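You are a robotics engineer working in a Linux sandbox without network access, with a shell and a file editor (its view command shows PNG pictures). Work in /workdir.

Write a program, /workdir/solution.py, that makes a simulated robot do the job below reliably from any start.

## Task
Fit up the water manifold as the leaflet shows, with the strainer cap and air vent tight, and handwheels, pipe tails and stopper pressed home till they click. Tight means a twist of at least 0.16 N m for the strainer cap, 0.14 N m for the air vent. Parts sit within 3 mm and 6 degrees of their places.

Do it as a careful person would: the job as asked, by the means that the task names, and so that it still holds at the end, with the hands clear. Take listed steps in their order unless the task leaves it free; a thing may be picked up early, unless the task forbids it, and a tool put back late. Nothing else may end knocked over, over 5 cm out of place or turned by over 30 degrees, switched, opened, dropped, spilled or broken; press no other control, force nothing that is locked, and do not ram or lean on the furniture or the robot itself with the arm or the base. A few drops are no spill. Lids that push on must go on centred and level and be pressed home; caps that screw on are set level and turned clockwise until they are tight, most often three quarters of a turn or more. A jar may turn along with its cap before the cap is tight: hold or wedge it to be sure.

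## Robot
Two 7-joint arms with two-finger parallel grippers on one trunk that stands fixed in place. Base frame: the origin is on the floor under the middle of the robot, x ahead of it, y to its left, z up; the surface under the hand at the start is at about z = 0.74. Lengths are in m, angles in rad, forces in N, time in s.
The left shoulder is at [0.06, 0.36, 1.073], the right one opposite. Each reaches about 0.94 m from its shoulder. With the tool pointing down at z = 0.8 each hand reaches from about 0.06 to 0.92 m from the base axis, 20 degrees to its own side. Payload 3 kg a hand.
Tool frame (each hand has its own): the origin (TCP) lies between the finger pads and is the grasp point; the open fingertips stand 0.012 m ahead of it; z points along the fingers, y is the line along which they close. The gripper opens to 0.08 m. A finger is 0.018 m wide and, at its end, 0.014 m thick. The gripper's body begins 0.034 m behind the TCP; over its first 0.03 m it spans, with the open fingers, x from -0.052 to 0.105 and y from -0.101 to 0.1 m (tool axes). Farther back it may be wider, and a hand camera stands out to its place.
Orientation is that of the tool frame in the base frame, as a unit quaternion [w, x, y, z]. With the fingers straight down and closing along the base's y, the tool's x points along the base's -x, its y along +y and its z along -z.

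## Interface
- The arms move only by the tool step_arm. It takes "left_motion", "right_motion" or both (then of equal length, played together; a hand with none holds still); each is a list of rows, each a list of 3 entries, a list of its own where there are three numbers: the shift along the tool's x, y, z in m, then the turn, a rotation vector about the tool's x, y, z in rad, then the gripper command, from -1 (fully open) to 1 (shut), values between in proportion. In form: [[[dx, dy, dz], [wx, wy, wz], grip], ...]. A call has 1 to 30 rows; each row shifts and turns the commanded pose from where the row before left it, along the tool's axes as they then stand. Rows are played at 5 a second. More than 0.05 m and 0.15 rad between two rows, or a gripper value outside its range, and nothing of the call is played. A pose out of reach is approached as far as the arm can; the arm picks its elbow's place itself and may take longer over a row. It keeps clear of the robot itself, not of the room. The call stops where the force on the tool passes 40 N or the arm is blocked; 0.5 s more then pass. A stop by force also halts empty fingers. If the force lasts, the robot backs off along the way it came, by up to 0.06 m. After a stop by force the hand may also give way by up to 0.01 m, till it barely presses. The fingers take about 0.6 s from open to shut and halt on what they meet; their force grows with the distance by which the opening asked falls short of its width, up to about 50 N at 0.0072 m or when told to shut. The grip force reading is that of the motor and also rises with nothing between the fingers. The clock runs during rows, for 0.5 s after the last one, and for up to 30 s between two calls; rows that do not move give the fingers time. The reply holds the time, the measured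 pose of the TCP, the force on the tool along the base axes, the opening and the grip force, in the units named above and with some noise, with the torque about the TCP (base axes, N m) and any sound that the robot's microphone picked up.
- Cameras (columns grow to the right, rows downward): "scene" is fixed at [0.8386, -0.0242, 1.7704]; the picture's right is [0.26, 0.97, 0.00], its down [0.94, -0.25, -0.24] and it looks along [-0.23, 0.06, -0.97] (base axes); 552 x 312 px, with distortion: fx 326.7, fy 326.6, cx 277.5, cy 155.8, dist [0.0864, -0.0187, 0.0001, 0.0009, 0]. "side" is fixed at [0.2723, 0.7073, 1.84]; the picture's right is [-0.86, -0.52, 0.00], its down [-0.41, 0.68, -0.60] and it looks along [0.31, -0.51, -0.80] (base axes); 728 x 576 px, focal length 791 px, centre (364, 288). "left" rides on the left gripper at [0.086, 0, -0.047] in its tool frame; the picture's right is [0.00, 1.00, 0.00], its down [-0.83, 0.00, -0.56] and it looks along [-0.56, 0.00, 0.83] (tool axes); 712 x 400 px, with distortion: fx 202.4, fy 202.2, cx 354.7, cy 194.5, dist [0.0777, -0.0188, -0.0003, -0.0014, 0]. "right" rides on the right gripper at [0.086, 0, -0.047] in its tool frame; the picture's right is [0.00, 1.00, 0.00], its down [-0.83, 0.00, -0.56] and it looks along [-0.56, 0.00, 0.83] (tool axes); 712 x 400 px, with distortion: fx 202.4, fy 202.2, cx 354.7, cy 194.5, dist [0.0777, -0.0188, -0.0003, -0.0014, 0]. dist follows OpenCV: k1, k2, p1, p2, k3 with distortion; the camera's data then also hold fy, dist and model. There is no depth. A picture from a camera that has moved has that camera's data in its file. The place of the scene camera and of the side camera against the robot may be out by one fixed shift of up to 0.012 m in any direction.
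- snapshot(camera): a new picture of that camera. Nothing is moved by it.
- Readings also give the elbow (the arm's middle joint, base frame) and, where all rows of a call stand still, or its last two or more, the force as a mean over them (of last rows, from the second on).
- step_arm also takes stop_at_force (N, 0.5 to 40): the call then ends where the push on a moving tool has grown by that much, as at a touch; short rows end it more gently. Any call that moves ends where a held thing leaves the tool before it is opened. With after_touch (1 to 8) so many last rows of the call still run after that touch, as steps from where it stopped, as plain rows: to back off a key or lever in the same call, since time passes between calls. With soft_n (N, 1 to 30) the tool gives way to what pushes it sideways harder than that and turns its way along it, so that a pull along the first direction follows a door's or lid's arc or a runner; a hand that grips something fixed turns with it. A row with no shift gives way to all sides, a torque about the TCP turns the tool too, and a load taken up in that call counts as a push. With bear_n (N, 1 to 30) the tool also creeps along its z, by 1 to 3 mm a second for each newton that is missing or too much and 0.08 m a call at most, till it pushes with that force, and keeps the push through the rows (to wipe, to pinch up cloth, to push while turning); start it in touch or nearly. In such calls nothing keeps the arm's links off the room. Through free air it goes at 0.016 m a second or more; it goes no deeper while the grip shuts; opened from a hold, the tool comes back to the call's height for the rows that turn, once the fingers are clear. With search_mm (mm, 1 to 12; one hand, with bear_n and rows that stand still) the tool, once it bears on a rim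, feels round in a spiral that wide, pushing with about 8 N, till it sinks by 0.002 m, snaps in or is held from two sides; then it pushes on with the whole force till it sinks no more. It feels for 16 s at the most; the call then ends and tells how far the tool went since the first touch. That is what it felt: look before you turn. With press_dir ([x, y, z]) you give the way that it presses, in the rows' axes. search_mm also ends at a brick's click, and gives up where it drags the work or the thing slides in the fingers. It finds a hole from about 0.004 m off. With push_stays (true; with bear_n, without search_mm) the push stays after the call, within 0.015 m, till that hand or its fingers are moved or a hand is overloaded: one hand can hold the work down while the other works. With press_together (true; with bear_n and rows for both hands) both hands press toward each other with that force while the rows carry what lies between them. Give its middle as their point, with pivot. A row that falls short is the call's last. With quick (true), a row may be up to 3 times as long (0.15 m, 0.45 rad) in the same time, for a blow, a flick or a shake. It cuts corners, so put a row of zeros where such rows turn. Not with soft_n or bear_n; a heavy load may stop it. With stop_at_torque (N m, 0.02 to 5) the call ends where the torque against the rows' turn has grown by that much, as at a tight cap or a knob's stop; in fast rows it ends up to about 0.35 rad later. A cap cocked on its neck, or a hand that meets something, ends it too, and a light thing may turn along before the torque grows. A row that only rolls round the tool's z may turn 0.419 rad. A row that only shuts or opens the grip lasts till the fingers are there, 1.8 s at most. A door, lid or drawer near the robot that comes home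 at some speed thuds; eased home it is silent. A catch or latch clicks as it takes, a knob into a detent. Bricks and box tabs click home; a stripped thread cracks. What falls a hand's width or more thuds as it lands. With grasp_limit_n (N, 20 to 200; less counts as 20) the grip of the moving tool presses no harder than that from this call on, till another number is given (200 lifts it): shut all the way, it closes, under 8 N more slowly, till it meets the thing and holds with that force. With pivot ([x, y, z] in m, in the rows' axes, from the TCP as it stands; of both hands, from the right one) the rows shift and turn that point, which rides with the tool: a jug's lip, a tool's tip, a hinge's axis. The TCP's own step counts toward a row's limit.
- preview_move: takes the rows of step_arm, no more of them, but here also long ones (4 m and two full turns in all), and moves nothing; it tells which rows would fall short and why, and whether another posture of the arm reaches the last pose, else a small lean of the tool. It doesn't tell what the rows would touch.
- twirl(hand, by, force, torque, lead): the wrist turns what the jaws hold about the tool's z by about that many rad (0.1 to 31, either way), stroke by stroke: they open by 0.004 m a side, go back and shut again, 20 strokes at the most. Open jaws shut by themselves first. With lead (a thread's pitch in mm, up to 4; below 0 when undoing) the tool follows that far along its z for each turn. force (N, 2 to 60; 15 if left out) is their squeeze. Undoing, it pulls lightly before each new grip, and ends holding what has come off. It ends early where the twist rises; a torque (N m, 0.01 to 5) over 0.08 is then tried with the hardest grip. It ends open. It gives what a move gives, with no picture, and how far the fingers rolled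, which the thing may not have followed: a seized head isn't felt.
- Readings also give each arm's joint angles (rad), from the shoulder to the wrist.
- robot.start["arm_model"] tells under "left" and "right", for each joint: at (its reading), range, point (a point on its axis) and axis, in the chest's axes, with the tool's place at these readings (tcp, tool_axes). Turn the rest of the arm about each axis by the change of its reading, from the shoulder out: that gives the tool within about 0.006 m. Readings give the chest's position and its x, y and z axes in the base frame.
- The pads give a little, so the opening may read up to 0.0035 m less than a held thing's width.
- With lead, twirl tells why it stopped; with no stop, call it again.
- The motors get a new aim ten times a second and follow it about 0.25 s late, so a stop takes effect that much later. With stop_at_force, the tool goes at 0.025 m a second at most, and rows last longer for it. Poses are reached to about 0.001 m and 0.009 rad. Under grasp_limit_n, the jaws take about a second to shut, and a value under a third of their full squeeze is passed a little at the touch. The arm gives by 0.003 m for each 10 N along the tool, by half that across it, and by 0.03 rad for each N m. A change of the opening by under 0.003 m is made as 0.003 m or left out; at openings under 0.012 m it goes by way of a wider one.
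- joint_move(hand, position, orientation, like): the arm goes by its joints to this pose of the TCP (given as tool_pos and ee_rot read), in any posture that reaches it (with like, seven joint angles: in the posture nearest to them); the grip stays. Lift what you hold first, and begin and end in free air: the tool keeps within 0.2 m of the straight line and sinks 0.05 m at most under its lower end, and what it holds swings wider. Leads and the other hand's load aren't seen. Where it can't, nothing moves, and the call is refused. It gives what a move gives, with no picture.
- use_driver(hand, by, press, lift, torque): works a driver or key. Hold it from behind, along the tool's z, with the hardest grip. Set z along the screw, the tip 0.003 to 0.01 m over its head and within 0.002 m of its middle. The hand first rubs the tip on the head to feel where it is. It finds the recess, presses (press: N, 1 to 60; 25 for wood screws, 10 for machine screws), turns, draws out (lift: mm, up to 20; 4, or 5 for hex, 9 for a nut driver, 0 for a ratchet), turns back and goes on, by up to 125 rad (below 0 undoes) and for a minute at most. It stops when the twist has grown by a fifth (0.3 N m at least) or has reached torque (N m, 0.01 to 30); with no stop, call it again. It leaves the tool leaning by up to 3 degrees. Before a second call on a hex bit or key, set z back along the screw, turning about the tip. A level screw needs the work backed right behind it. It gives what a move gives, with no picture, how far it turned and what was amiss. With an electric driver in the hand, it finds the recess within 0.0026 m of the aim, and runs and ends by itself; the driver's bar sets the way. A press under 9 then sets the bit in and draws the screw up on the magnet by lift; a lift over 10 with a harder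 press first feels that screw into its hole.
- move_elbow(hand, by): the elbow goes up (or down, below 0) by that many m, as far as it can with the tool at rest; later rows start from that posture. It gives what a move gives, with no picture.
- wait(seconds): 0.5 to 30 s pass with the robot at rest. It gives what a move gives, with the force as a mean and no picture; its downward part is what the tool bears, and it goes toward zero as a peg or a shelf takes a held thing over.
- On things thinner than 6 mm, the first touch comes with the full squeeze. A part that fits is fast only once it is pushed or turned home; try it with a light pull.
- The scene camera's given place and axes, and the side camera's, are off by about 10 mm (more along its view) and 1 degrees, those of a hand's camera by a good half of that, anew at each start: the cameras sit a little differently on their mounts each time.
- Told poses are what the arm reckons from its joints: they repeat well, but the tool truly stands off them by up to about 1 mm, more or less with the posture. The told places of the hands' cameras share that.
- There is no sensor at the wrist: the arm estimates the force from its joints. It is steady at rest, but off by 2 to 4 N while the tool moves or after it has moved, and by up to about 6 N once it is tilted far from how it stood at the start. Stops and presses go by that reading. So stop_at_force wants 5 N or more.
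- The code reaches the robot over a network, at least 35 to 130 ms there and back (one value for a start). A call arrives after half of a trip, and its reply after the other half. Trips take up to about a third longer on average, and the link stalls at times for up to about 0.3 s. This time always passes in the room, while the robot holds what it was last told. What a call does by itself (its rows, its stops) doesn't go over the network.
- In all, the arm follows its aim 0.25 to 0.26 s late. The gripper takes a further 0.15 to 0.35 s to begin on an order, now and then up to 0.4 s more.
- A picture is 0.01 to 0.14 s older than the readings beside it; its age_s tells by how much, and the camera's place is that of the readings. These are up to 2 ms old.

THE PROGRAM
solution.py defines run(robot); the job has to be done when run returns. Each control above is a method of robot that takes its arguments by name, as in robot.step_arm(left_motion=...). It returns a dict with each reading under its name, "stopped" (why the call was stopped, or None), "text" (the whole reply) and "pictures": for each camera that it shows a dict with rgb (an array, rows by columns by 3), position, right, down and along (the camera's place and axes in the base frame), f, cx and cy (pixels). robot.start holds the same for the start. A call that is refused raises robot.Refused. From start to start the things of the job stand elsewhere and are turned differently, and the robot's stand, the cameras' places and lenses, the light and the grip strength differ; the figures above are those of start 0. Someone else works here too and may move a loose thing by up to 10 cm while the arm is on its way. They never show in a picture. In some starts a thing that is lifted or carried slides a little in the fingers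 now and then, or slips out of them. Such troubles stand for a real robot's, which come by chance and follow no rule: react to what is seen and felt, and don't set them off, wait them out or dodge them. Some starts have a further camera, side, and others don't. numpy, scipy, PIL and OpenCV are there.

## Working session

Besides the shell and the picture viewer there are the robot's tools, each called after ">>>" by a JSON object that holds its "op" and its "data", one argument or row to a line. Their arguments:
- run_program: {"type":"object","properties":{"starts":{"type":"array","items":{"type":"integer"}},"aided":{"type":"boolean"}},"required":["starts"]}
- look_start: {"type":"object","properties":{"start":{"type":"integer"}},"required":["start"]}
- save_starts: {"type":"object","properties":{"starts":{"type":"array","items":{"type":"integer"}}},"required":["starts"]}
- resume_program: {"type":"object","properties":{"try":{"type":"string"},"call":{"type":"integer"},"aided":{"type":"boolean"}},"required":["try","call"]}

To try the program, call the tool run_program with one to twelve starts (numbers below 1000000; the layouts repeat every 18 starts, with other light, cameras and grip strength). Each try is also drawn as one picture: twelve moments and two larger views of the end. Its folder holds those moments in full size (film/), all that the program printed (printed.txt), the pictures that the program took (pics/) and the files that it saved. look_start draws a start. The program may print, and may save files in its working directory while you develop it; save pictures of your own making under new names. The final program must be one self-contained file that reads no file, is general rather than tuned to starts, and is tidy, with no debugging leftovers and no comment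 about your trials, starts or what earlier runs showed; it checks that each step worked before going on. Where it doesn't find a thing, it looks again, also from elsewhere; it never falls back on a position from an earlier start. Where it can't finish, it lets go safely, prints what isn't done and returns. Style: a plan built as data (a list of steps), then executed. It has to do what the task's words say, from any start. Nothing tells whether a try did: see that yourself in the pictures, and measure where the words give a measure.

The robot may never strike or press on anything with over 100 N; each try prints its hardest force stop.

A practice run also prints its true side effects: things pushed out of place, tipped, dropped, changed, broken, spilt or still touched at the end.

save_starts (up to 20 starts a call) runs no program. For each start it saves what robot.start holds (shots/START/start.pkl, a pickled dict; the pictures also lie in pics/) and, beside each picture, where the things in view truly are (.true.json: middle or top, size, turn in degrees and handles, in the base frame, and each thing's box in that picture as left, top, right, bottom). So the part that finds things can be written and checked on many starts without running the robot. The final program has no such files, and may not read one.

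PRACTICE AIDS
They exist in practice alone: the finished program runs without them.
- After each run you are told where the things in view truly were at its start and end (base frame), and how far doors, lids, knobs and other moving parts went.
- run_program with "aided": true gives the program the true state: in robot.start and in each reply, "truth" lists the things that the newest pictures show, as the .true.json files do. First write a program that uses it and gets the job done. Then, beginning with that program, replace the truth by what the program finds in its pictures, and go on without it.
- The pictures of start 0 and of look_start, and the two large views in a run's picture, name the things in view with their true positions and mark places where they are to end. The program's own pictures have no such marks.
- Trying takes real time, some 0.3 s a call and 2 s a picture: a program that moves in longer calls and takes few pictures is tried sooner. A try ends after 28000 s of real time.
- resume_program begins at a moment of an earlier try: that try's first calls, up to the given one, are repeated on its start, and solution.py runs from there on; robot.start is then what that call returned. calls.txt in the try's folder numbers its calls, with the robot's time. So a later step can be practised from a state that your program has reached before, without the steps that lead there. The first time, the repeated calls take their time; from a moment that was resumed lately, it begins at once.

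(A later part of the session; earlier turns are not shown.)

```bash
cd /workdir && cat src/f_arm.py && cat src/a_geom.py
```

```text
# ---------------------------------------------------------------- the arms

UPPER_ARM, FOREARM, FOREARM_KINK, WRIST_OFFSET, HAND_LENGTH = 0.3266, 0.3928, 0.2117, 0.088, 0.207
FULL_STRETCH = 0.712
ROLL_RANGE = (-3.35, 1.8)
HAND = [((-0.021, -0.103, -0.105), (0.021, 0.103, -0.034)), ((-0.054, -0.02, -0.085), (0, 0.02, -0.042)),
        ((0, -0.018, -0.1), (0.112, 0.018, -0.044)), ((-0.047, -0.047, -0.3), (0.047, 0.047, -0.1)),
        ((-0.08, -0.08, -0.155), (0, 0.08, -0.105))]


def hand_boxes(opening):
    return np.array(finger_boxes(opening) + HAND)


def box_points(boxes, spacing=1.0):
    return np.vstack([grid(*(np.linspace(a, b, 2 + int((b - a) / spacing)) for a, b in zip(*box))).reshape(-1, 3) for box in boxes])


def gap(boxes, points):
    """The least distance from the points to the boxes; below zero if one lies inside."""
    near = points[np.all((points > boxes[:, 0].min(0) - 0.03) & (points < boxes[:, 1].max(0) + 0.03), axis=1)]
    return np.maximum(boxes[:, :1] - near, near - boxes[:, 1:]).max(2).min(initial=0.03)


def angle_between(first, second):
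    return float(np.linalg.norm(turn_vector(first.axes.T @ second.axes)))


class Arm:
    """One arm. Tool poses are kept in the frame of its own camera's reports."""

    def __init__(self, rig, hand):
        self.rig, self.hand, self.side = rig, hand, SIDE[hand]
        start = rig.reply
        self.shoulder = np.array(start["chest position"]) + start["arm_model"][hand]["point"][0]
        self.camera = Camera()
        self.offset = np.zeros(3)
        self.grip = 1 - self.opening / 0.04
        self.held = self.hold = self.width = None

    def reading(self, name):
        return self.rig.reply[f"{self.hand}_{name}"]

    @property
    def opening(self):
        return min(0.08, max(0.0, float(self.reading("opening"))))

    @property
    def pose(self):
        w, x, y, z = self.reading("ee_rot")
        return Pose(np.array(self.reading("tool_pos")) + self.offset, Rotation.from_quat([x, y, z, w]).as_matrix())

    def posture(self, place, way):
        """With the elbow up and the fingers along way: shoulder to wrist, the wrist's bend, and the tool's x at no roll."""
        hub = place - HAND_LENGTH * way
        forearm = unit(hub - self.shoulder)
        for _ in range(4):
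            back = unit(way * (forearm @ way) - forearm)
            line = hub + WRIST_OFFSET * back - self.shoulder
            stretch = math.sqrt(line @ line)
            dip = math.acos(min(1, (stretch ** 2 + FOREARM ** 2 - UPPER_ARM ** 2) / (2 * stretch * FOREARM))) + FOREARM_KINK
            forearm = math.cos(dip) * line / stretch - math.sin(dip) * unit(UP - line * line[2] / stretch ** 2)
        return line, math.acos(np.clip(forearm @ way, -1, 1)), back

    def roll(self, pose, back=None, near=sum(ROLL_RANGE) / 2):
        back = self.posture(pose.place, pose.axis)[2] if back is None else back
        angle = self.side * math.atan2(back @ pose.axes[:, 1], back @ pose.axes[:, 0])
        return (angle - near + math.pi) % (2 * math.pi) - math.pi + near

    def strain(self, pose):
        """0 for a pose that the arm takes with ease, more near its limits, infinite beyond them."""
        line, bend, back = self.posture(pose.place, pose.axis)
        stretch, roll = np.linalg.norm(line), self.roll(pose, back)
        spare = min(roll - ROLL_RANGE[0], ROLL_RANGE[1] - roll)
        if not 0.3 < stretch < FULL_STRETCH or spare < 0 or not 0.35 < bend < 2.5:
            return math.inf
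        return (max(0, stretch - 0.675) / 0.025) ** 2 + max(0, 0.5 - spare) + 3 * max(0, 0.6 - bend)

    def path(self, start, end, stride=0.04):
        """Poses from start to end, a row apart, along which the last joint turns evenly and stays in its range."""
        rolls = self.roll(start, near=self.reading("joint angles")[6]), self.roll(end)
        swing = np.cross(start.axis, end.axis)
        swing = unit(swing) * math.atan2(np.linalg.norm(swing), start.axis @ end.axis)
        count = 1 + int(max(np.linalg.norm(end.place - start.place) / stride, abs(rolls[1] - rolls[0]) / 0.13, np.linalg.norm(swing) / 0.13))
        for count in (count, int(1.4 * count) + 1, 2 * count + 1, 4 * count, 12 * count):
            poses = []
            for share in np.arange(1, count) / count:
                place, way = start.place + share * (end.place - start.place), turn(share * swing) @ start.axis
                line, _, back = self.posture(place, way)
                place = place - unit(line) * max(0.0, np.linalg.norm(line) - FULL_STRETCH)
                poses.append(Pose(place, frame(way, turn(-self.side * way * np.interp(share, (0, 1), rolls)) @ back)))
            poses.append(end)
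            if all(angle_between(a, b) < 0.148 and np.linalg.norm(a.place - b.place) < 0.049 for a, b in zip([start] + poses, poses)):
                return poses
        raise Trouble(f"the {self.hand} arm has no smooth way to its next pose")

    def step(self, rows, **options):
        reply = self.rig.call("step_arm", **{f"{self.hand}_motion": [[list(map(float, shift)), list(map(float, spin)), self.grip]
                                                                     for shift, spin in rows]}, **options)
        self.check_grip()
        return reply

    def check_grip(self):
        if self.held and self.opening < self.width - 8 * MM:
            part, self.held = self.held, None
            part.pose = None
            raise Trouble(f"the {part.name} is no longer between the fingers")

    def play(self, poses, **options):
        """Goes through the poses; tells why it stopped short, or None."""
        rows = [((b.place - a.place) @ a.axes, turn_vector(a.axes.T @ b.axes)) for a, b in zip([self.pose] + poses, poses)]
        rows.append((np.zeros(3), np.zeros(3)))
        for first in range(0, len(rows), 30):
            stopped = self.step(rows[first:first + 30], **options)["stopped"]
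            if stopped:
                return stopped
        return None

    def line(self, end, stride=0.03, **options):
        """Goes straight to a pose that is turned little from the present one."""
        start = self.pose
        spin = turn_vector(start.axes.T @ end.axes)
        count = 1 + int(max(np.linalg.norm(end.place - start.place) / stride, np.linalg.norm(spin) / 0.1))
        return self.play([Pose(start.place + k / count * (end.place - start.place), start.axes @ turn(k / count * spin))
                          for k in range(1, count + 1)], **options)

    def shift(self, by, **options):
        return self.line(self.pose.shifted(by), **options)

    def rest(self, rows=2, **options):
        return self.step([(np.zeros(3), np.zeros(3))] * rows, **options)

    def open(self, width):
        self.held = None
        self.grip = float(np.clip(1 - width / 0.04, -1, 1))
        self.rest(1)

    def shut(self, width):
        """Shuts the fingers; tells whether they met something of about this width."""
        self.grip = 1.0
        self.rest(1)
        return -4.5 * MM < self.opening - width < 2.5 * MM

    def look(self):
        view = View(self.rig.robot.snapshot(camera=self.hand)["pictures"][self.hand], self.camera, self.opening)
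        view.reading = self.pose.shifted(-self.offset)
        self.offset = view.tool_place - view.reading.place
        return view


class Rig:
    """The robot and its latest readings."""

    def __init__(self, robot):
        self.robot, self.reply, self.sounds = robot, robot.start, []

    def call(self, control, **arguments):
        try:
            self.reply = getattr(self.robot, control)(**arguments)
        except self.robot.Refused as refusal:
            raise Trouble(f"{control} was refused: {refusal}") from None
        self.sounds += [line for line in self.reply["text"].splitlines() if line.startswith("heard")]
        return self.reply
import itertools
import math
from dataclasses import dataclass, field, replace
from functools import cached_property

import cv2
import numpy as np
from scipy.optimize import least_squares
from scipy.spatial.transform import Rotation

MM = 0.001
UP = np.array([0.0, 0.0, 1.0])
TABLE = 0.74
HANDS = ("left", "right")
SIDE = {"left": 1, "right": -1}
OTHER = {"left": "right", "right": "left"}


class Trouble(Exception):
    """A step did not work out; the message says what was seen or felt."""


# ---------------------------------------------------------------- geometry

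def unit(v):
    v = np.asarray(v, float)
    return v / np.maximum(np.linalg.norm(v, axis=-1, keepdims=True), 1e-12)


def turn(vector):
    return Rotation.from_rotvec(np.asarray(vector, float)).as_matrix()


def turn_vector(matrix):
    return Rotation.from_matrix(matrix).as_rotvec()


def frame(z, x):
    """The axes whose z is given and whose x lies nearest to the given one."""
    z = unit(z)
    x = unit(x - z * (z @ x))
    return np.column_stack([x, np.cross(z, x), z])


def tool_axes(yaw, pitch=0.0):
    """Fingers down and camera looking along yaw; pitch leans the fingers that way (degrees)."""
    return turn(UP * math.radians(yaw)) @ turn([0, -math.radians(pitch), 0]) @ np.diag([-1.0, 1.0, -1.0])


def level(angle):
    return np.array([math.cos(angle), math.sin(angle), 0.0])


def grid(*axes):
    return np.stack(np.meshgrid(*axes, indexing="ij"), -1)


def softened(residuals):
    """Residuals whose squares add up to a Cauchy loss."""
    return np.sign(residuals) * np.sqrt(np.log1p(residuals ** 2))
```

```bash
cd /workdir && sed -n 275,345p src/g_job.py
```

```text
        return self.arms[arm is self.arms[0]]

    # ---- moving

    @staticmethod
    def station(arm, x, y, z, yaw, pitch):
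        return Pose(np.array([x, arm.side * y, z]), tool_axes(arm.side * yaw, pitch))

    def travel(self, arm, end):
        """Takes the tool to a pose in free air, over whatever is in between."""
        for attempt in range(3):
            if self.scene.manifold is None:
                stopped = arm.play(arm.path(arm.pose, end))
            else:
                stopped = arm.play(self.planner.route(arm, end, self.scene.obstacles(arm.held)))
            if np.linalg.norm(arm.pose.place - end.place) < 6 * MM and angle_between(arm.pose, end) < 0.03:
                return
            self.rig.call("move_elbow", hand=arm.hand, by=0.3)
        raise Trouble(f"the {arm.hand} hand did not get to its pose: {stopped}")

    def park(self, arm):
        home = self.station(arm, *PARK)
        if np.linalg.norm(arm.pose.place - home.place) > 0.02:
            self.travel(arm, home)
            self.rig.call("move_elbow", hand=arm.hand, by=0.3)

    def alone(self, arm):
        self.park(self.other(arm))

    # ---- looking

    def tour(self, stations):
        views = []
        for arm in self.arms:
            self.alone(arm)
            arm.open(0.08)
            for station in stations:
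                self.travel(arm, self.station(arm, *station))
                views.append(arm.look())
        return views

    def start(self):
        views = self.tour(SURVEY)
        cameras = [arm.camera for arm in self.arms]
        balance(views, cameras)
        calibrate(views, cameras)
        self.survey(views)
        self.first_manifold = self.scene.manifold

    def survey(self, views=None):
        """Reads the whole table afresh, from further places too if something is missing."""
        views = views or self.tour(SURVEY)
        self.scene.read(views)
        if not all(part.pose for part in self.scene.parts):
            more = self.tour(SECOND_SURVEY)
            self.scene.read(more + views)

    def circle_round(self, arm, point, count):
        """Pictures of a point from other sides."""
        views, obstacles = [], self.scene.obstacles(arm.held)
        facing = math.degrees(math.atan2(-arm.pose.axes[1, 0], -arm.pose.axes[0, 0]))
        for swing in (70, -70, 140, -140, 35, -35, 0):
            tools = [Pose(point + UP * height - level(math.radians(facing + swing)) * back, tool_axes(facing + swing, pitch))
                     for back, pitch in ((0, 0), (0.06, 10), (0.12, 25)) for height in (0.11, 0.15)]
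            tool = next((tool for tool in tools if arm.strain(tool) < 2 and gap(hand_boxes(0.08), tool.inverse() @ obstacles) > 0.02), None)
            if tool and len(views) < count:
                self.travel(arm, tool)
                views.append(arm.look())
        return views

    def confirm(self, arm, part):
```

```bash
cd /workdir && cat src/d_things.py src/e_scene.py
```

```text
# ---------------------------------------------------------------- the things of the job

WHEEL = Turned([(0, 10.6, 12.5, 10.6, "own"), (12.5, 14.5, 13.5, 16, "own"), (13.5, 16, 24.5, 16, "own"), (24.5, 16, 27.3, 13, "own")],
               marks=[(27.3, 7, "white")], rims=[(0, 10.6), (0, 4.2), (13.5, 15.3), (27.3, 13), (27.3, 7)], lying=(22,), grip=23, give=2.5)
TAIL = Turned([(0, 7.5, 100, 7.5, "own")], rims=[(0, 7.5), (100, 7.5)], grip=80, give=45)
STOPPER = Turned([(0, 6.2, 1.5, 7.4, "own"), (1.5, 7.4, 26.5, 7.4, "own"), (26.5, 10.9, 39, 10.9, "own"), (39, 10.9, 41, 9, "own")],
                 rims=[(0, 6.2), (26.5, 10.9), (41, 9)], lying=(8.2, 0), grip=37, give=9)
STRAINER = Turned([(0, 10, 43, 10, "grey"), (43, 10.5, 56, 10.5, "white")], rims=[(0, 10), (4.7, 10), (43.5, 10.5), (56, 10.5)], grip=57, give=20)
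CAP = Turned([(0, 18.6, 29, 19, "own"), (29, 19, 31, 16, "own")], marks=[(0, 14.3, "bore")], rims=[(0, 18.6), (0, 14.3), (29, 19)], grip=20, give=3)
VENT = Turned([(0, 9.5, 12, 9.5, "own"), (12, 12, 14.5, 14, "own"), (14.5, 14, 45, 14, "own"), (45, 14, 48, 11, "own"),
               (48, 4.8, 56, 4.8, "red")], rims=[(0, 9.6), (1.2, 5.5), (14.2, 14), (56, 4.8)], grip=39, give=21)
CUP = Turned([(0, 14, 16, 14, "board")])
BOARD_TOP = TABLE + 8 * MM
BOARD_SIDE = 0.24
CUPS = np.array([(0, -70, 8), (0, -5, 8), (0, 60, 8), (-80, 60, 8)]) * MM

# The manifold, in its own axes: x from the pot to the vent, y from the outlets to the bar, z from the table.
PLATE = np.array([(155, 85, 8), (-155, 85, 8), (-155, -85, 8), (155, -85, 8)]) * MM
POT = np.array([-120, 35, 64]) * MM
STUD = np.array([125, 35, 63]) * MM
SPINDLES = [np.array([x, 35, 72.5]) * MM for x in (-68, -20, 28, 76)]
OUTLETS = [np.array([x, -35, 64.5]) * MM for x in (-68, -20, 28, 76)]


def rod(start, end, radius):
    """Points on the skin of a round bar; all in mm."""
    start, way = np.array(start) * MM, np.subtract(end, start) * MM
    solid = Turned([(0, radius, np.linalg.norm(way) / MM, radius, "brass")])
    return start + solid.skin @ frame(way, np.array([0.6, 0.7, 0.1])).T


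def manifold_skin():
    rods = [((-157, 35, 32), (-130, 35, 32), 11), ((-130, 35, 32), (140, 35, 32), 15), ((-120, 35, 15), (-120, 35, 55), 17),
            ((-120, 35, 55), (-120, 35, 64), 14), ((125, 35, 45), (125, 35, 53), 11), ((125, 35, 53), (125, 35, 63), 4.7),
            ((-100, 5, 10), (-100, 65, 10), 7), ((100, 5, 10), (100, 65, 10), 7)]
    for x in (-68, -20, 28, 76):
        rods += [((x, 35, 45), (x, 35, 53.5), 11.5), ((x, 35, 53.5), (x, 35, 60.5), 7.7), ((x, 35, 60.5), (x, 35, 72.5), 3.9),
                 ((x, -35, 32), (x, 25, 32), 10), ((x, -35, 21), (x, -35, 64.5), 12.5)]
    return np.vstack([rod(*each) for each in rods])


MANIFOLD_SKIN = manifold_skin()
LEAFLET = np.array([(-96.5, 210, 1), (-96.5, -210, 1), (96.5, -210, 265), (96.5, 210, 265)]) * MM


def manifold_probes(eye):
    probes = outline_probes(PLATE, "neutral", eye)
    for outlet in OUTLETS:
        if unit(eye - outlet)[2] > 0.4:
            probes += ring_probes(outlet, 11.5 * MM, "neutral", eye) + ring_probes(outlet, 7.8 * MM, "neutral", eye, outward=-1)
    return probes


@dataclass
class Pose:
    place: np.ndarray
    axes: np.ndarray

    def __matmul__(self, other):
        if isinstance(other, Pose):
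            return Pose(self.place + self.axes @ other.place, self.axes @ other.axes)
        return self.place + other @ self.axes.T

    def inverse(self):
        return Pose(-self.place @ self.axes, self.axes.T)

    def shifted(self, by):
        return Pose(self.place + by, self.axes)

    @property
    def axis(self):
        return self.axes[:, 2]


def standing(place):
    return Pose(np.array(place, float), np.eye(3))


def along(place, axis):
    return Pose(np.array(place, float), frame(axis, np.array([0.53, 0.67, 0.52]) if abs(axis[2]) > 0.9 else UP))


@dataclass(eq=False)
class Part:
    """A loose part. Its pose has the origin in the middle of its foot and z along its axis."""
    name: str
    shape: Turned
    colour: str
    pose: Pose = None
    fitted: bool = False

    def probes(self, eye):
        return self.shape.silhouette(eye, self.colour) + self.shape.markings(eye)

    def edges(self, eye):
        return self.shape.silhouette(eye, self.colour) + self.shape.creases(eye)

    def middle(self, pose=None):
        return (pose or self.pose) @ (UP * self.shape.length / 2)


def likeness(part, pose, views, shifts=np.zeros((1, 3))):
    """How well the part, at this pose and each shift of it, explains the pictures: about 1 if it is there."""
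    outline, marks = np.zeros((2, 2, len(shifts)))
    for view in views:
        eye = pose.inverse() @ view.place
        weight = (0.2 / max(np.linalg.norm(eye), 0.15)) ** 2
        outline += weight * agreement(view, part.shape.silhouette(eye, part.colour).moved(pose.place, pose.axes), shifts)
        marks += weight * agreement(view, part.shape.markings(eye).moved(pose.place, pose.axes), shifts)
    return outline[0] / (outline[1] + 4) + 0.2 * (2 * marks[0] - marks[1]) / (marks[1] + 4)


def best_views(views, point, count):
    """The nearest views that show this point."""
    showing = [view for view in views if view.free[view.cells(view.project(point))]]
    return sorted(showing, key=lambda view: np.linalg.norm(view.place - point))[:count]


def evidence(views, points):
    """How likely each colour is at these points, as a mean over the views that show them."""
    total, count = np.zeros((len(COLOURS),) + points.shape[:-1], np.float32), np.full(points.shape[:-1], 0.02, np.float32)
    for view in views:
        cells = view.cells(view.project(points))
        weight = view.free[cells] * (0.25 / np.maximum(np.linalg.norm(points - view.place, axis=-1), 0.25)) ** 3
        total += view.shades[(slice(None),) + cells] * (weight / 255)
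        count += weight
    return dict(zip(COLOURS, total / count))


CELL = 4 * MM
FLOOR_PLAN = grid(np.arange(0.3, 1.1, CELL), np.arange(-0.9, 0.8, CELL), [0.0])[:, :, 0]


def plan_cells(points):
    return np.round((np.asarray(points)[..., 1::-1] - FLOOR_PLAN[0, 0, 1::-1]) / CELL).astype(np.int32)


def peaks(score, count, apart):
    """The best places of a score over the floor plan, no two nearer than so many cells."""
    score, found = score.copy(), []
    for _ in range(count):
        _, best, _, (column, row) = cv2.minMaxLoc(score)
        found.append((best, FLOOR_PLAN[row, column]))
        cv2.circle(score, (column, row), apart, -9, -1)
    return found


def stencil(points, weights, angle):
    """A filter over the floor plan with these weights at these points, turned by the angle."""
    reach = int(np.linalg.norm(points[:, :2], axis=1).max() / CELL) + 1
    cells = np.round(points @ turn(UP * angle).T / CELL).astype(int) + reach
    kernel = np.zeros((2 * reach + 1,) * 2, np.float32)
    np.add.at(kernel, (cells[:, 0], cells[:, 1]), weights)
    return kernel


def search_plan(layers, angles):
    """The level pose at which most evidence lies under the weights; layers are (evidence, points, weights)."""
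    best = (-9, None)
    for angle in angles:
        score = sum(cv2.filter2D(seen, -1, stencil(points, weights, angle), borderType=cv2.BORDER_CONSTANT) for seen, points, weights in layers)
        (top, place), = peaks(score, 1, 1)
        best = max(best, (top, Pose(place + TABLE * UP, turn(UP * angle))), key=lambda each: each[0])
    return best


def slab(half_x, half_y, rim):
    """Points over a rectangle and a rim round it, weighted so that the rim counts against."""
    points = grid(np.arange(-half_x - rim, half_x + rim, 3 * MM), np.arange(-half_y - rim, half_y + rim, 3 * MM), [0.0]).reshape(-1, 3)
    inside = (abs(points[:, 0]) < half_x) & (abs(points[:, 1]) < half_y)
    return points, np.where(inside, 1 / inside.sum(), -0.7 / (~inside).sum())


def fit_score(views, probes_from, pose):
    total = sum(agreement(view, probes_from(pose.inverse() @ view.place).moved(pose.place, pose.axes), np.zeros((1, 3)))[:, 0] for view in views)
    return total[0] / (total[1] + 10)


def find_manifold(views):
    metal = MANIFOLD_SKIN[abs(MANIFOLD_SKIN[:, 2] - 44 * MM) < 4 * MM]
    gaps = grid(np.array([-92, -44, 4, 52, 100]) * MM, np.arange(-40, 10, 5) * MM, [0.0]).reshape(-1, 3)
    gaps = np.vstack([gaps, grid(np.arange(-100, 140, 5) * MM, [68 * MM], [0.0]).reshape(-1, 3)])
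    weights = np.r_[np.full(len(metal), 1 / len(metal)), np.full(len(gaps), -0.7 / len(gaps))]
    high, low = evidence(views, FLOOR_PLAN + (TABLE + 0.04) * UP), evidence(views, FLOOR_PLAN + BOARD_TOP * UP)
    layers = [(high["brass"] + high["bore"], np.vstack([metal, gaps]), weights),
              (low["white"] + low["brass"] + low["black"], *slab(0.155, 0.085, 0.012))]
    _, pose = search_plan(layers, np.radians(np.arange(0, 360, 3)))
    return Pose(*refine(best_views(views, pose.place, 8), manifold_probes, pose.place, pose.axes,
                        freedom((10, 10, 0.5), (0, 0, 5)), reaches=(8, 5, 3, 2)))


def find_boards(views):
    green = evidence(views, FLOOR_PLAN + BOARD_TOP * UP)["board"]
    corners = np.array([(1, 1, 0), (-1, 1, 0), (-1, -1, 0), (1, -1, 0)]) * BOARD_SIDE / 2 + (BOARD_TOP - TABLE - 2 * MM) * UP
    boards = []
    for _ in range(2):
        score, pose = search_plan([(green, *slab(BOARD_SIDE / 2, BOARD_SIDE / 2, 0.012))], np.radians(np.arange(-45, 45, 3)))
        if score > 0.35:
            boards.append(Pose(*refine(best_views(views, pose.place, 6), lambda eye: outline_probes(corners, "board", eye),
                                       pose.place, pose.axes, freedom((10, 10, 0), (0, 0, 5)))))
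            cv2.fillConvexPoly(green, plan_cells(pose @ corners), 0)
    return boards


def find_leaflet(views):
    """The leaflet leans back from a foot that faces the robot, with bare table before it and beside it."""
    seen = evidence(views, FLOOR_PLAN + TABLE * UP)
    points = grid(np.arange(-0.1125, -0.07, 3 * MM), np.arange(-0.24, 0.24, 3 * MM), [0.0]).reshape(-1, 3)
    inside = (points[:, 0] > LEAFLET[0, 0]) & (abs(points[:, 1]) < LEAFLET[0, 1])
    layers = [(seen["white"] * (FLOOR_PLAN[..., 0] > 0.6), points, inside / inside.sum()), (seen["wood"], points, ~inside / np.sum(~inside))]
    _, pose = search_plan(layers, np.radians(np.arange(-20, 21, 2)))
    return Pose(*refine(views, lambda eye: outline_probes(LEAFLET, "white", eye), pose.place, pose.axes, freedom((10, 10, 0), (0, 0, 3))))


# ---------------------------------------------------------------- what is known about the table

FOUND = 0.42


def within(pose, half_x, half_y, points):
    local = pose.inverse() @ points
    return (abs(local[..., 0]) < half_x) & (abs(local[..., 1]) < half_y)


class Scene:
    def __init__(self, parts):
        self.parts = parts
        self.manifold = self.leaflet = None
        self.boards = []
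        self.table = np.zeros(FLOOR_PLAN.shape[:2], np.uint8)
        self.cups = self.clutter = np.zeros((0, 3))

    def read(self, views):
        """Finds the table, the large things on it and all loose parts."""
        self.move_manifold(find_manifold(views))
        self.boards, self.leaflet = find_boards(views), find_leaflet(views)
        seen = evidence(views, FLOOR_PLAN + TABLE * UP)
        bare = cv2.morphologyEx(np.uint8(seen["wood"] + seen["board"] > 0.7), cv2.MORPH_OPEN, np.ones((5, 5), np.uint8))
        _, labels = cv2.connectedComponents(cv2.dilate(bare, np.ones((3, 3), np.uint8)))
        largest = bare & (labels == np.bincount(labels[bare > 0]).argmax())
        cv2.fillConvexPoly(self.table, cv2.convexHull(cv2.findNonZero(largest)), 1)
        cloth = FLOOR_PLAN[::2, ::2][cv2.erode(np.uint8(seen["red"] > 0.5), np.ones((7, 7), np.uint8))[::2, ::2] > 0]
        self.clutter = np.zeros((0, 3))
        if len(cloth):
            heap = grid(*(np.arange(cloth[:, k].min() - 0.03, cloth[:, k].max() + 0.03, 0.008) for k in (0, 1)),
                        TABLE + np.arange(0.004, 0.16, 0.012))
            solid = np.logical_and.accumulate(evidence(views, heap)["red"] > 0.5, axis=2)
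            self.clutter = heap[solid & ~np.roll(solid, -1, 2)]
        self.find(self.loose(), views)
        self.place_cups()

    def move_manifold(self, seen):
        """Takes the manifold's new place, level on the table, and moves what is fitted to it along."""
        new = Pose(seen.place * [1, 1, 0] + TABLE * UP, frame(UP, seen.axes[:, 0]))
        for part in self.parts:
            if part.fitted:
                part.pose = new @ self.manifold.inverse() @ part.pose
        self.manifold = new

    def place_cups(self):
        """The cups are on the board that the tails stand on; their feet tell which way round it lies."""
        feet = [part.pose.place for part in self.loose() if part.shape is TAIL and part.pose and part.pose.axis[2] > 0.9]
        known = np.array(feet + list(self.cups))
        ways = [board @ Pose(np.zeros(3), turn(UP * k * math.pi / 2)) @ CUPS for board in self.boards for k in range(4)]
        if len(known) and ways:
            self.cups = max(ways, key=lambda cups: np.exp(-np.linalg.norm(known[:, None] - cups, axis=2).min(1) / 0.02).sum())

    def obstacles(self, without=None):
        """Points on everything that stands up from the table."""
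        sheet = grid(np.linspace(0, 1, 24), np.linspace(0, 1, 30)).reshape(-1, 2) @ (LEAFLET[[3, 1]] - LEAFLET[0]) + LEAFLET[0]
        clouds = [self.manifold @ MANIFOLD_SKIN, self.leaflet @ sheet, self.clutter] + [cup + CUP.skin for cup in self.cups]
        return np.vstack(clouds + [part.pose @ part.shape.skin for part in self.parts if part.pose and part is not without])

    def free_spots(self, without):
        """Spots of flat table or board, well inside the table, and how much room there is round each."""
        blocked = cv2.erode(self.table, np.ones((13, 13), np.uint8))
        columns, rows = np.clip(plan_cells(self.obstacles(without)), 0, np.array(blocked.shape[::-1]) - 1).T
        blocked[rows, columns] = 0
        blocked[within(self.manifold, *PLATE[0, :2] - 0.02, FLOOR_PLAN)] = 0
        room = cv2.distanceTransform(blocked, cv2.DIST_L2, 5) * CELL
        raised = np.uint8(self.ground(FLOOR_PLAN) > TABLE)
        flat = cv2.morphologyEx(raised, cv2.MORPH_GRADIENT, np.ones((15, 15), np.uint8)) == 0
        good = (flat & (room > 0.03))[::3, ::3]
        spots = FLOOR_PLAN[::3, ::3][good]
        return spots + self.ground(spots)[:, None] * UP, room[::3, ::3][good]

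    def loose(self):
        return [part for part in self.parts if not part.fitted]

    def ground(self, points):
        """The height of whatever flat thing lies under these points."""
        raised = within(self.manifold, *PLATE[0, :2], points)
        for board in self.boards:
            raised |= within(board, BOARD_SIDE / 2, BOARD_SIDE / 2, points)
        return np.where(raised, BOARD_TOP, TABLE)

    def rest_poses(self, shape, spot):
        """The ways in which a shape can rest with its middle over this spot."""
        axes = [UP] if shape is TAIL else [UP, -UP]
        for rise in shape.lying:
            axes += [level(angle) * math.cos(rise) + UP * math.sin(rise) for angle in np.arange(8 if shape is TAIL else 16) * math.pi / 8]
        return [along((spot - axis * shape.length / 2) * [1, 1, 0] + UP * (self.ground(spot) + shape.lowest(axis[2])), axis) for axis in axes]

    def settle(self, part, pose, views, reaches=(5, 3, 2)):
        """The pose near this one that fits the pictures best."""
        if abs(pose.axis[2]) < 0.97:
            pivot = UP * part.shape.length / 2
            return Pose(*refine(views, part.probes, pose.place, pose.axes, freedom((5, 5, 3), (6, 6, 15)), reaches, pivot))
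        pivot = UP * part.shape.length * (pose.axis[2] < 0)
        lean = 2 if part.shape is TAIL else 0
        for steps in (reaches[:-1], reaches[-2:]):
            pose = pose.shifted(UP * (self.ground(pose @ pivot) - (pose @ pivot)[2]))
            pose = Pose(*refine(views, part.probes, pose.place, pose.axes, freedom((5, 5, 0.2), (lean, lean, 0)), steps, pivot))
        return pose

    def candidates(self, part, views, layers, area):
        shifts = grid(np.arange(-9, 10, 3) * MM, np.arange(-9, 10, 3) * MM, [0.0]).reshape(-1, 3)
        if part.shape is STRAINER:
            scores = [layers[2]["white"] * layers[1]["grey"], layers[0]["grey"]]
        else:
            scores = [layers[0][part.colour], layers[2 if part.shape is TAIL else 1][part.colour]]
        seeds = []
        for score in scores:
            for strength, spot in peaks(cv2.GaussianBlur(score * area, (0, 0), 1.3), 4, 6):
                if strength > 0.2 and all(np.linalg.norm(spot - seed) > 9 * MM for seed in seeds):
                    seeds.append(spot)
        rough = []
        for spot in seeds:
            near = best_views(views, spot + (TABLE + 0.02) * UP, 5)
            for pose in self.rest_poses(part.shape, spot):
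                score = likeness(part, pose, near[:4], shifts)
                rough.append((score.max(), pose.shifted(shifts[score.argmax()]), near))
        for _, pose, near in sorted(rough, key=lambda each: -each[0])[:8]:
            pose = self.settle(part, pose, near)
            yield likeness(part, pose, near)[0], part, pose

    def find(self, parts, views, area=True):
        """Looks for these parts anywhere on the table; the best likenesses take their places first."""
        layers = [evidence(views, FLOOR_PLAN + (TABLE + height) * UP) for height in (0.014, 0.026, 0.058)]
        taken = self.table * 0
        for cell in plan_cells(self.manifold @ MANIFOLD_SKIN):
            cv2.circle(taken, tuple(int(k) for k in cell), 1, 1, -1)
        area = area & (self.table > taken) & ~within(self.leaflet, -LEAFLET[0, 0], LEAFLET[0, 1], FLOOR_PLAN)
        options = [option for part in parts for option in self.candidates(part, views, layers, area)]
        for part in parts:
            part.pose = None
        for score, part, pose in sorted(options, key=lambda each: -each[0]):
            if score > FOUND and part.pose is None and all(
                    other.pose is None or np.linalg.norm(other.middle() - part.middle(pose)) > 14 * MM for other in self.parts):
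                part.pose = pose
        return options


def make_parts():
    parts = [Part("strainer", STRAINER, "grey"), Part("strainer cap", CAP, "brass"), Part("air vent", VENT, "brass"),
             Part("stopper", STOPPER, "black")]
    parts += [Part(f"{colour} handwheel", WHEEL, colour) for colour in ("blue", "green", "yellow", "black")]
    return parts + [Part(f"{colour} pipe tail", TAIL, colour) for colour in ("blue", "green", "yellow")]
```

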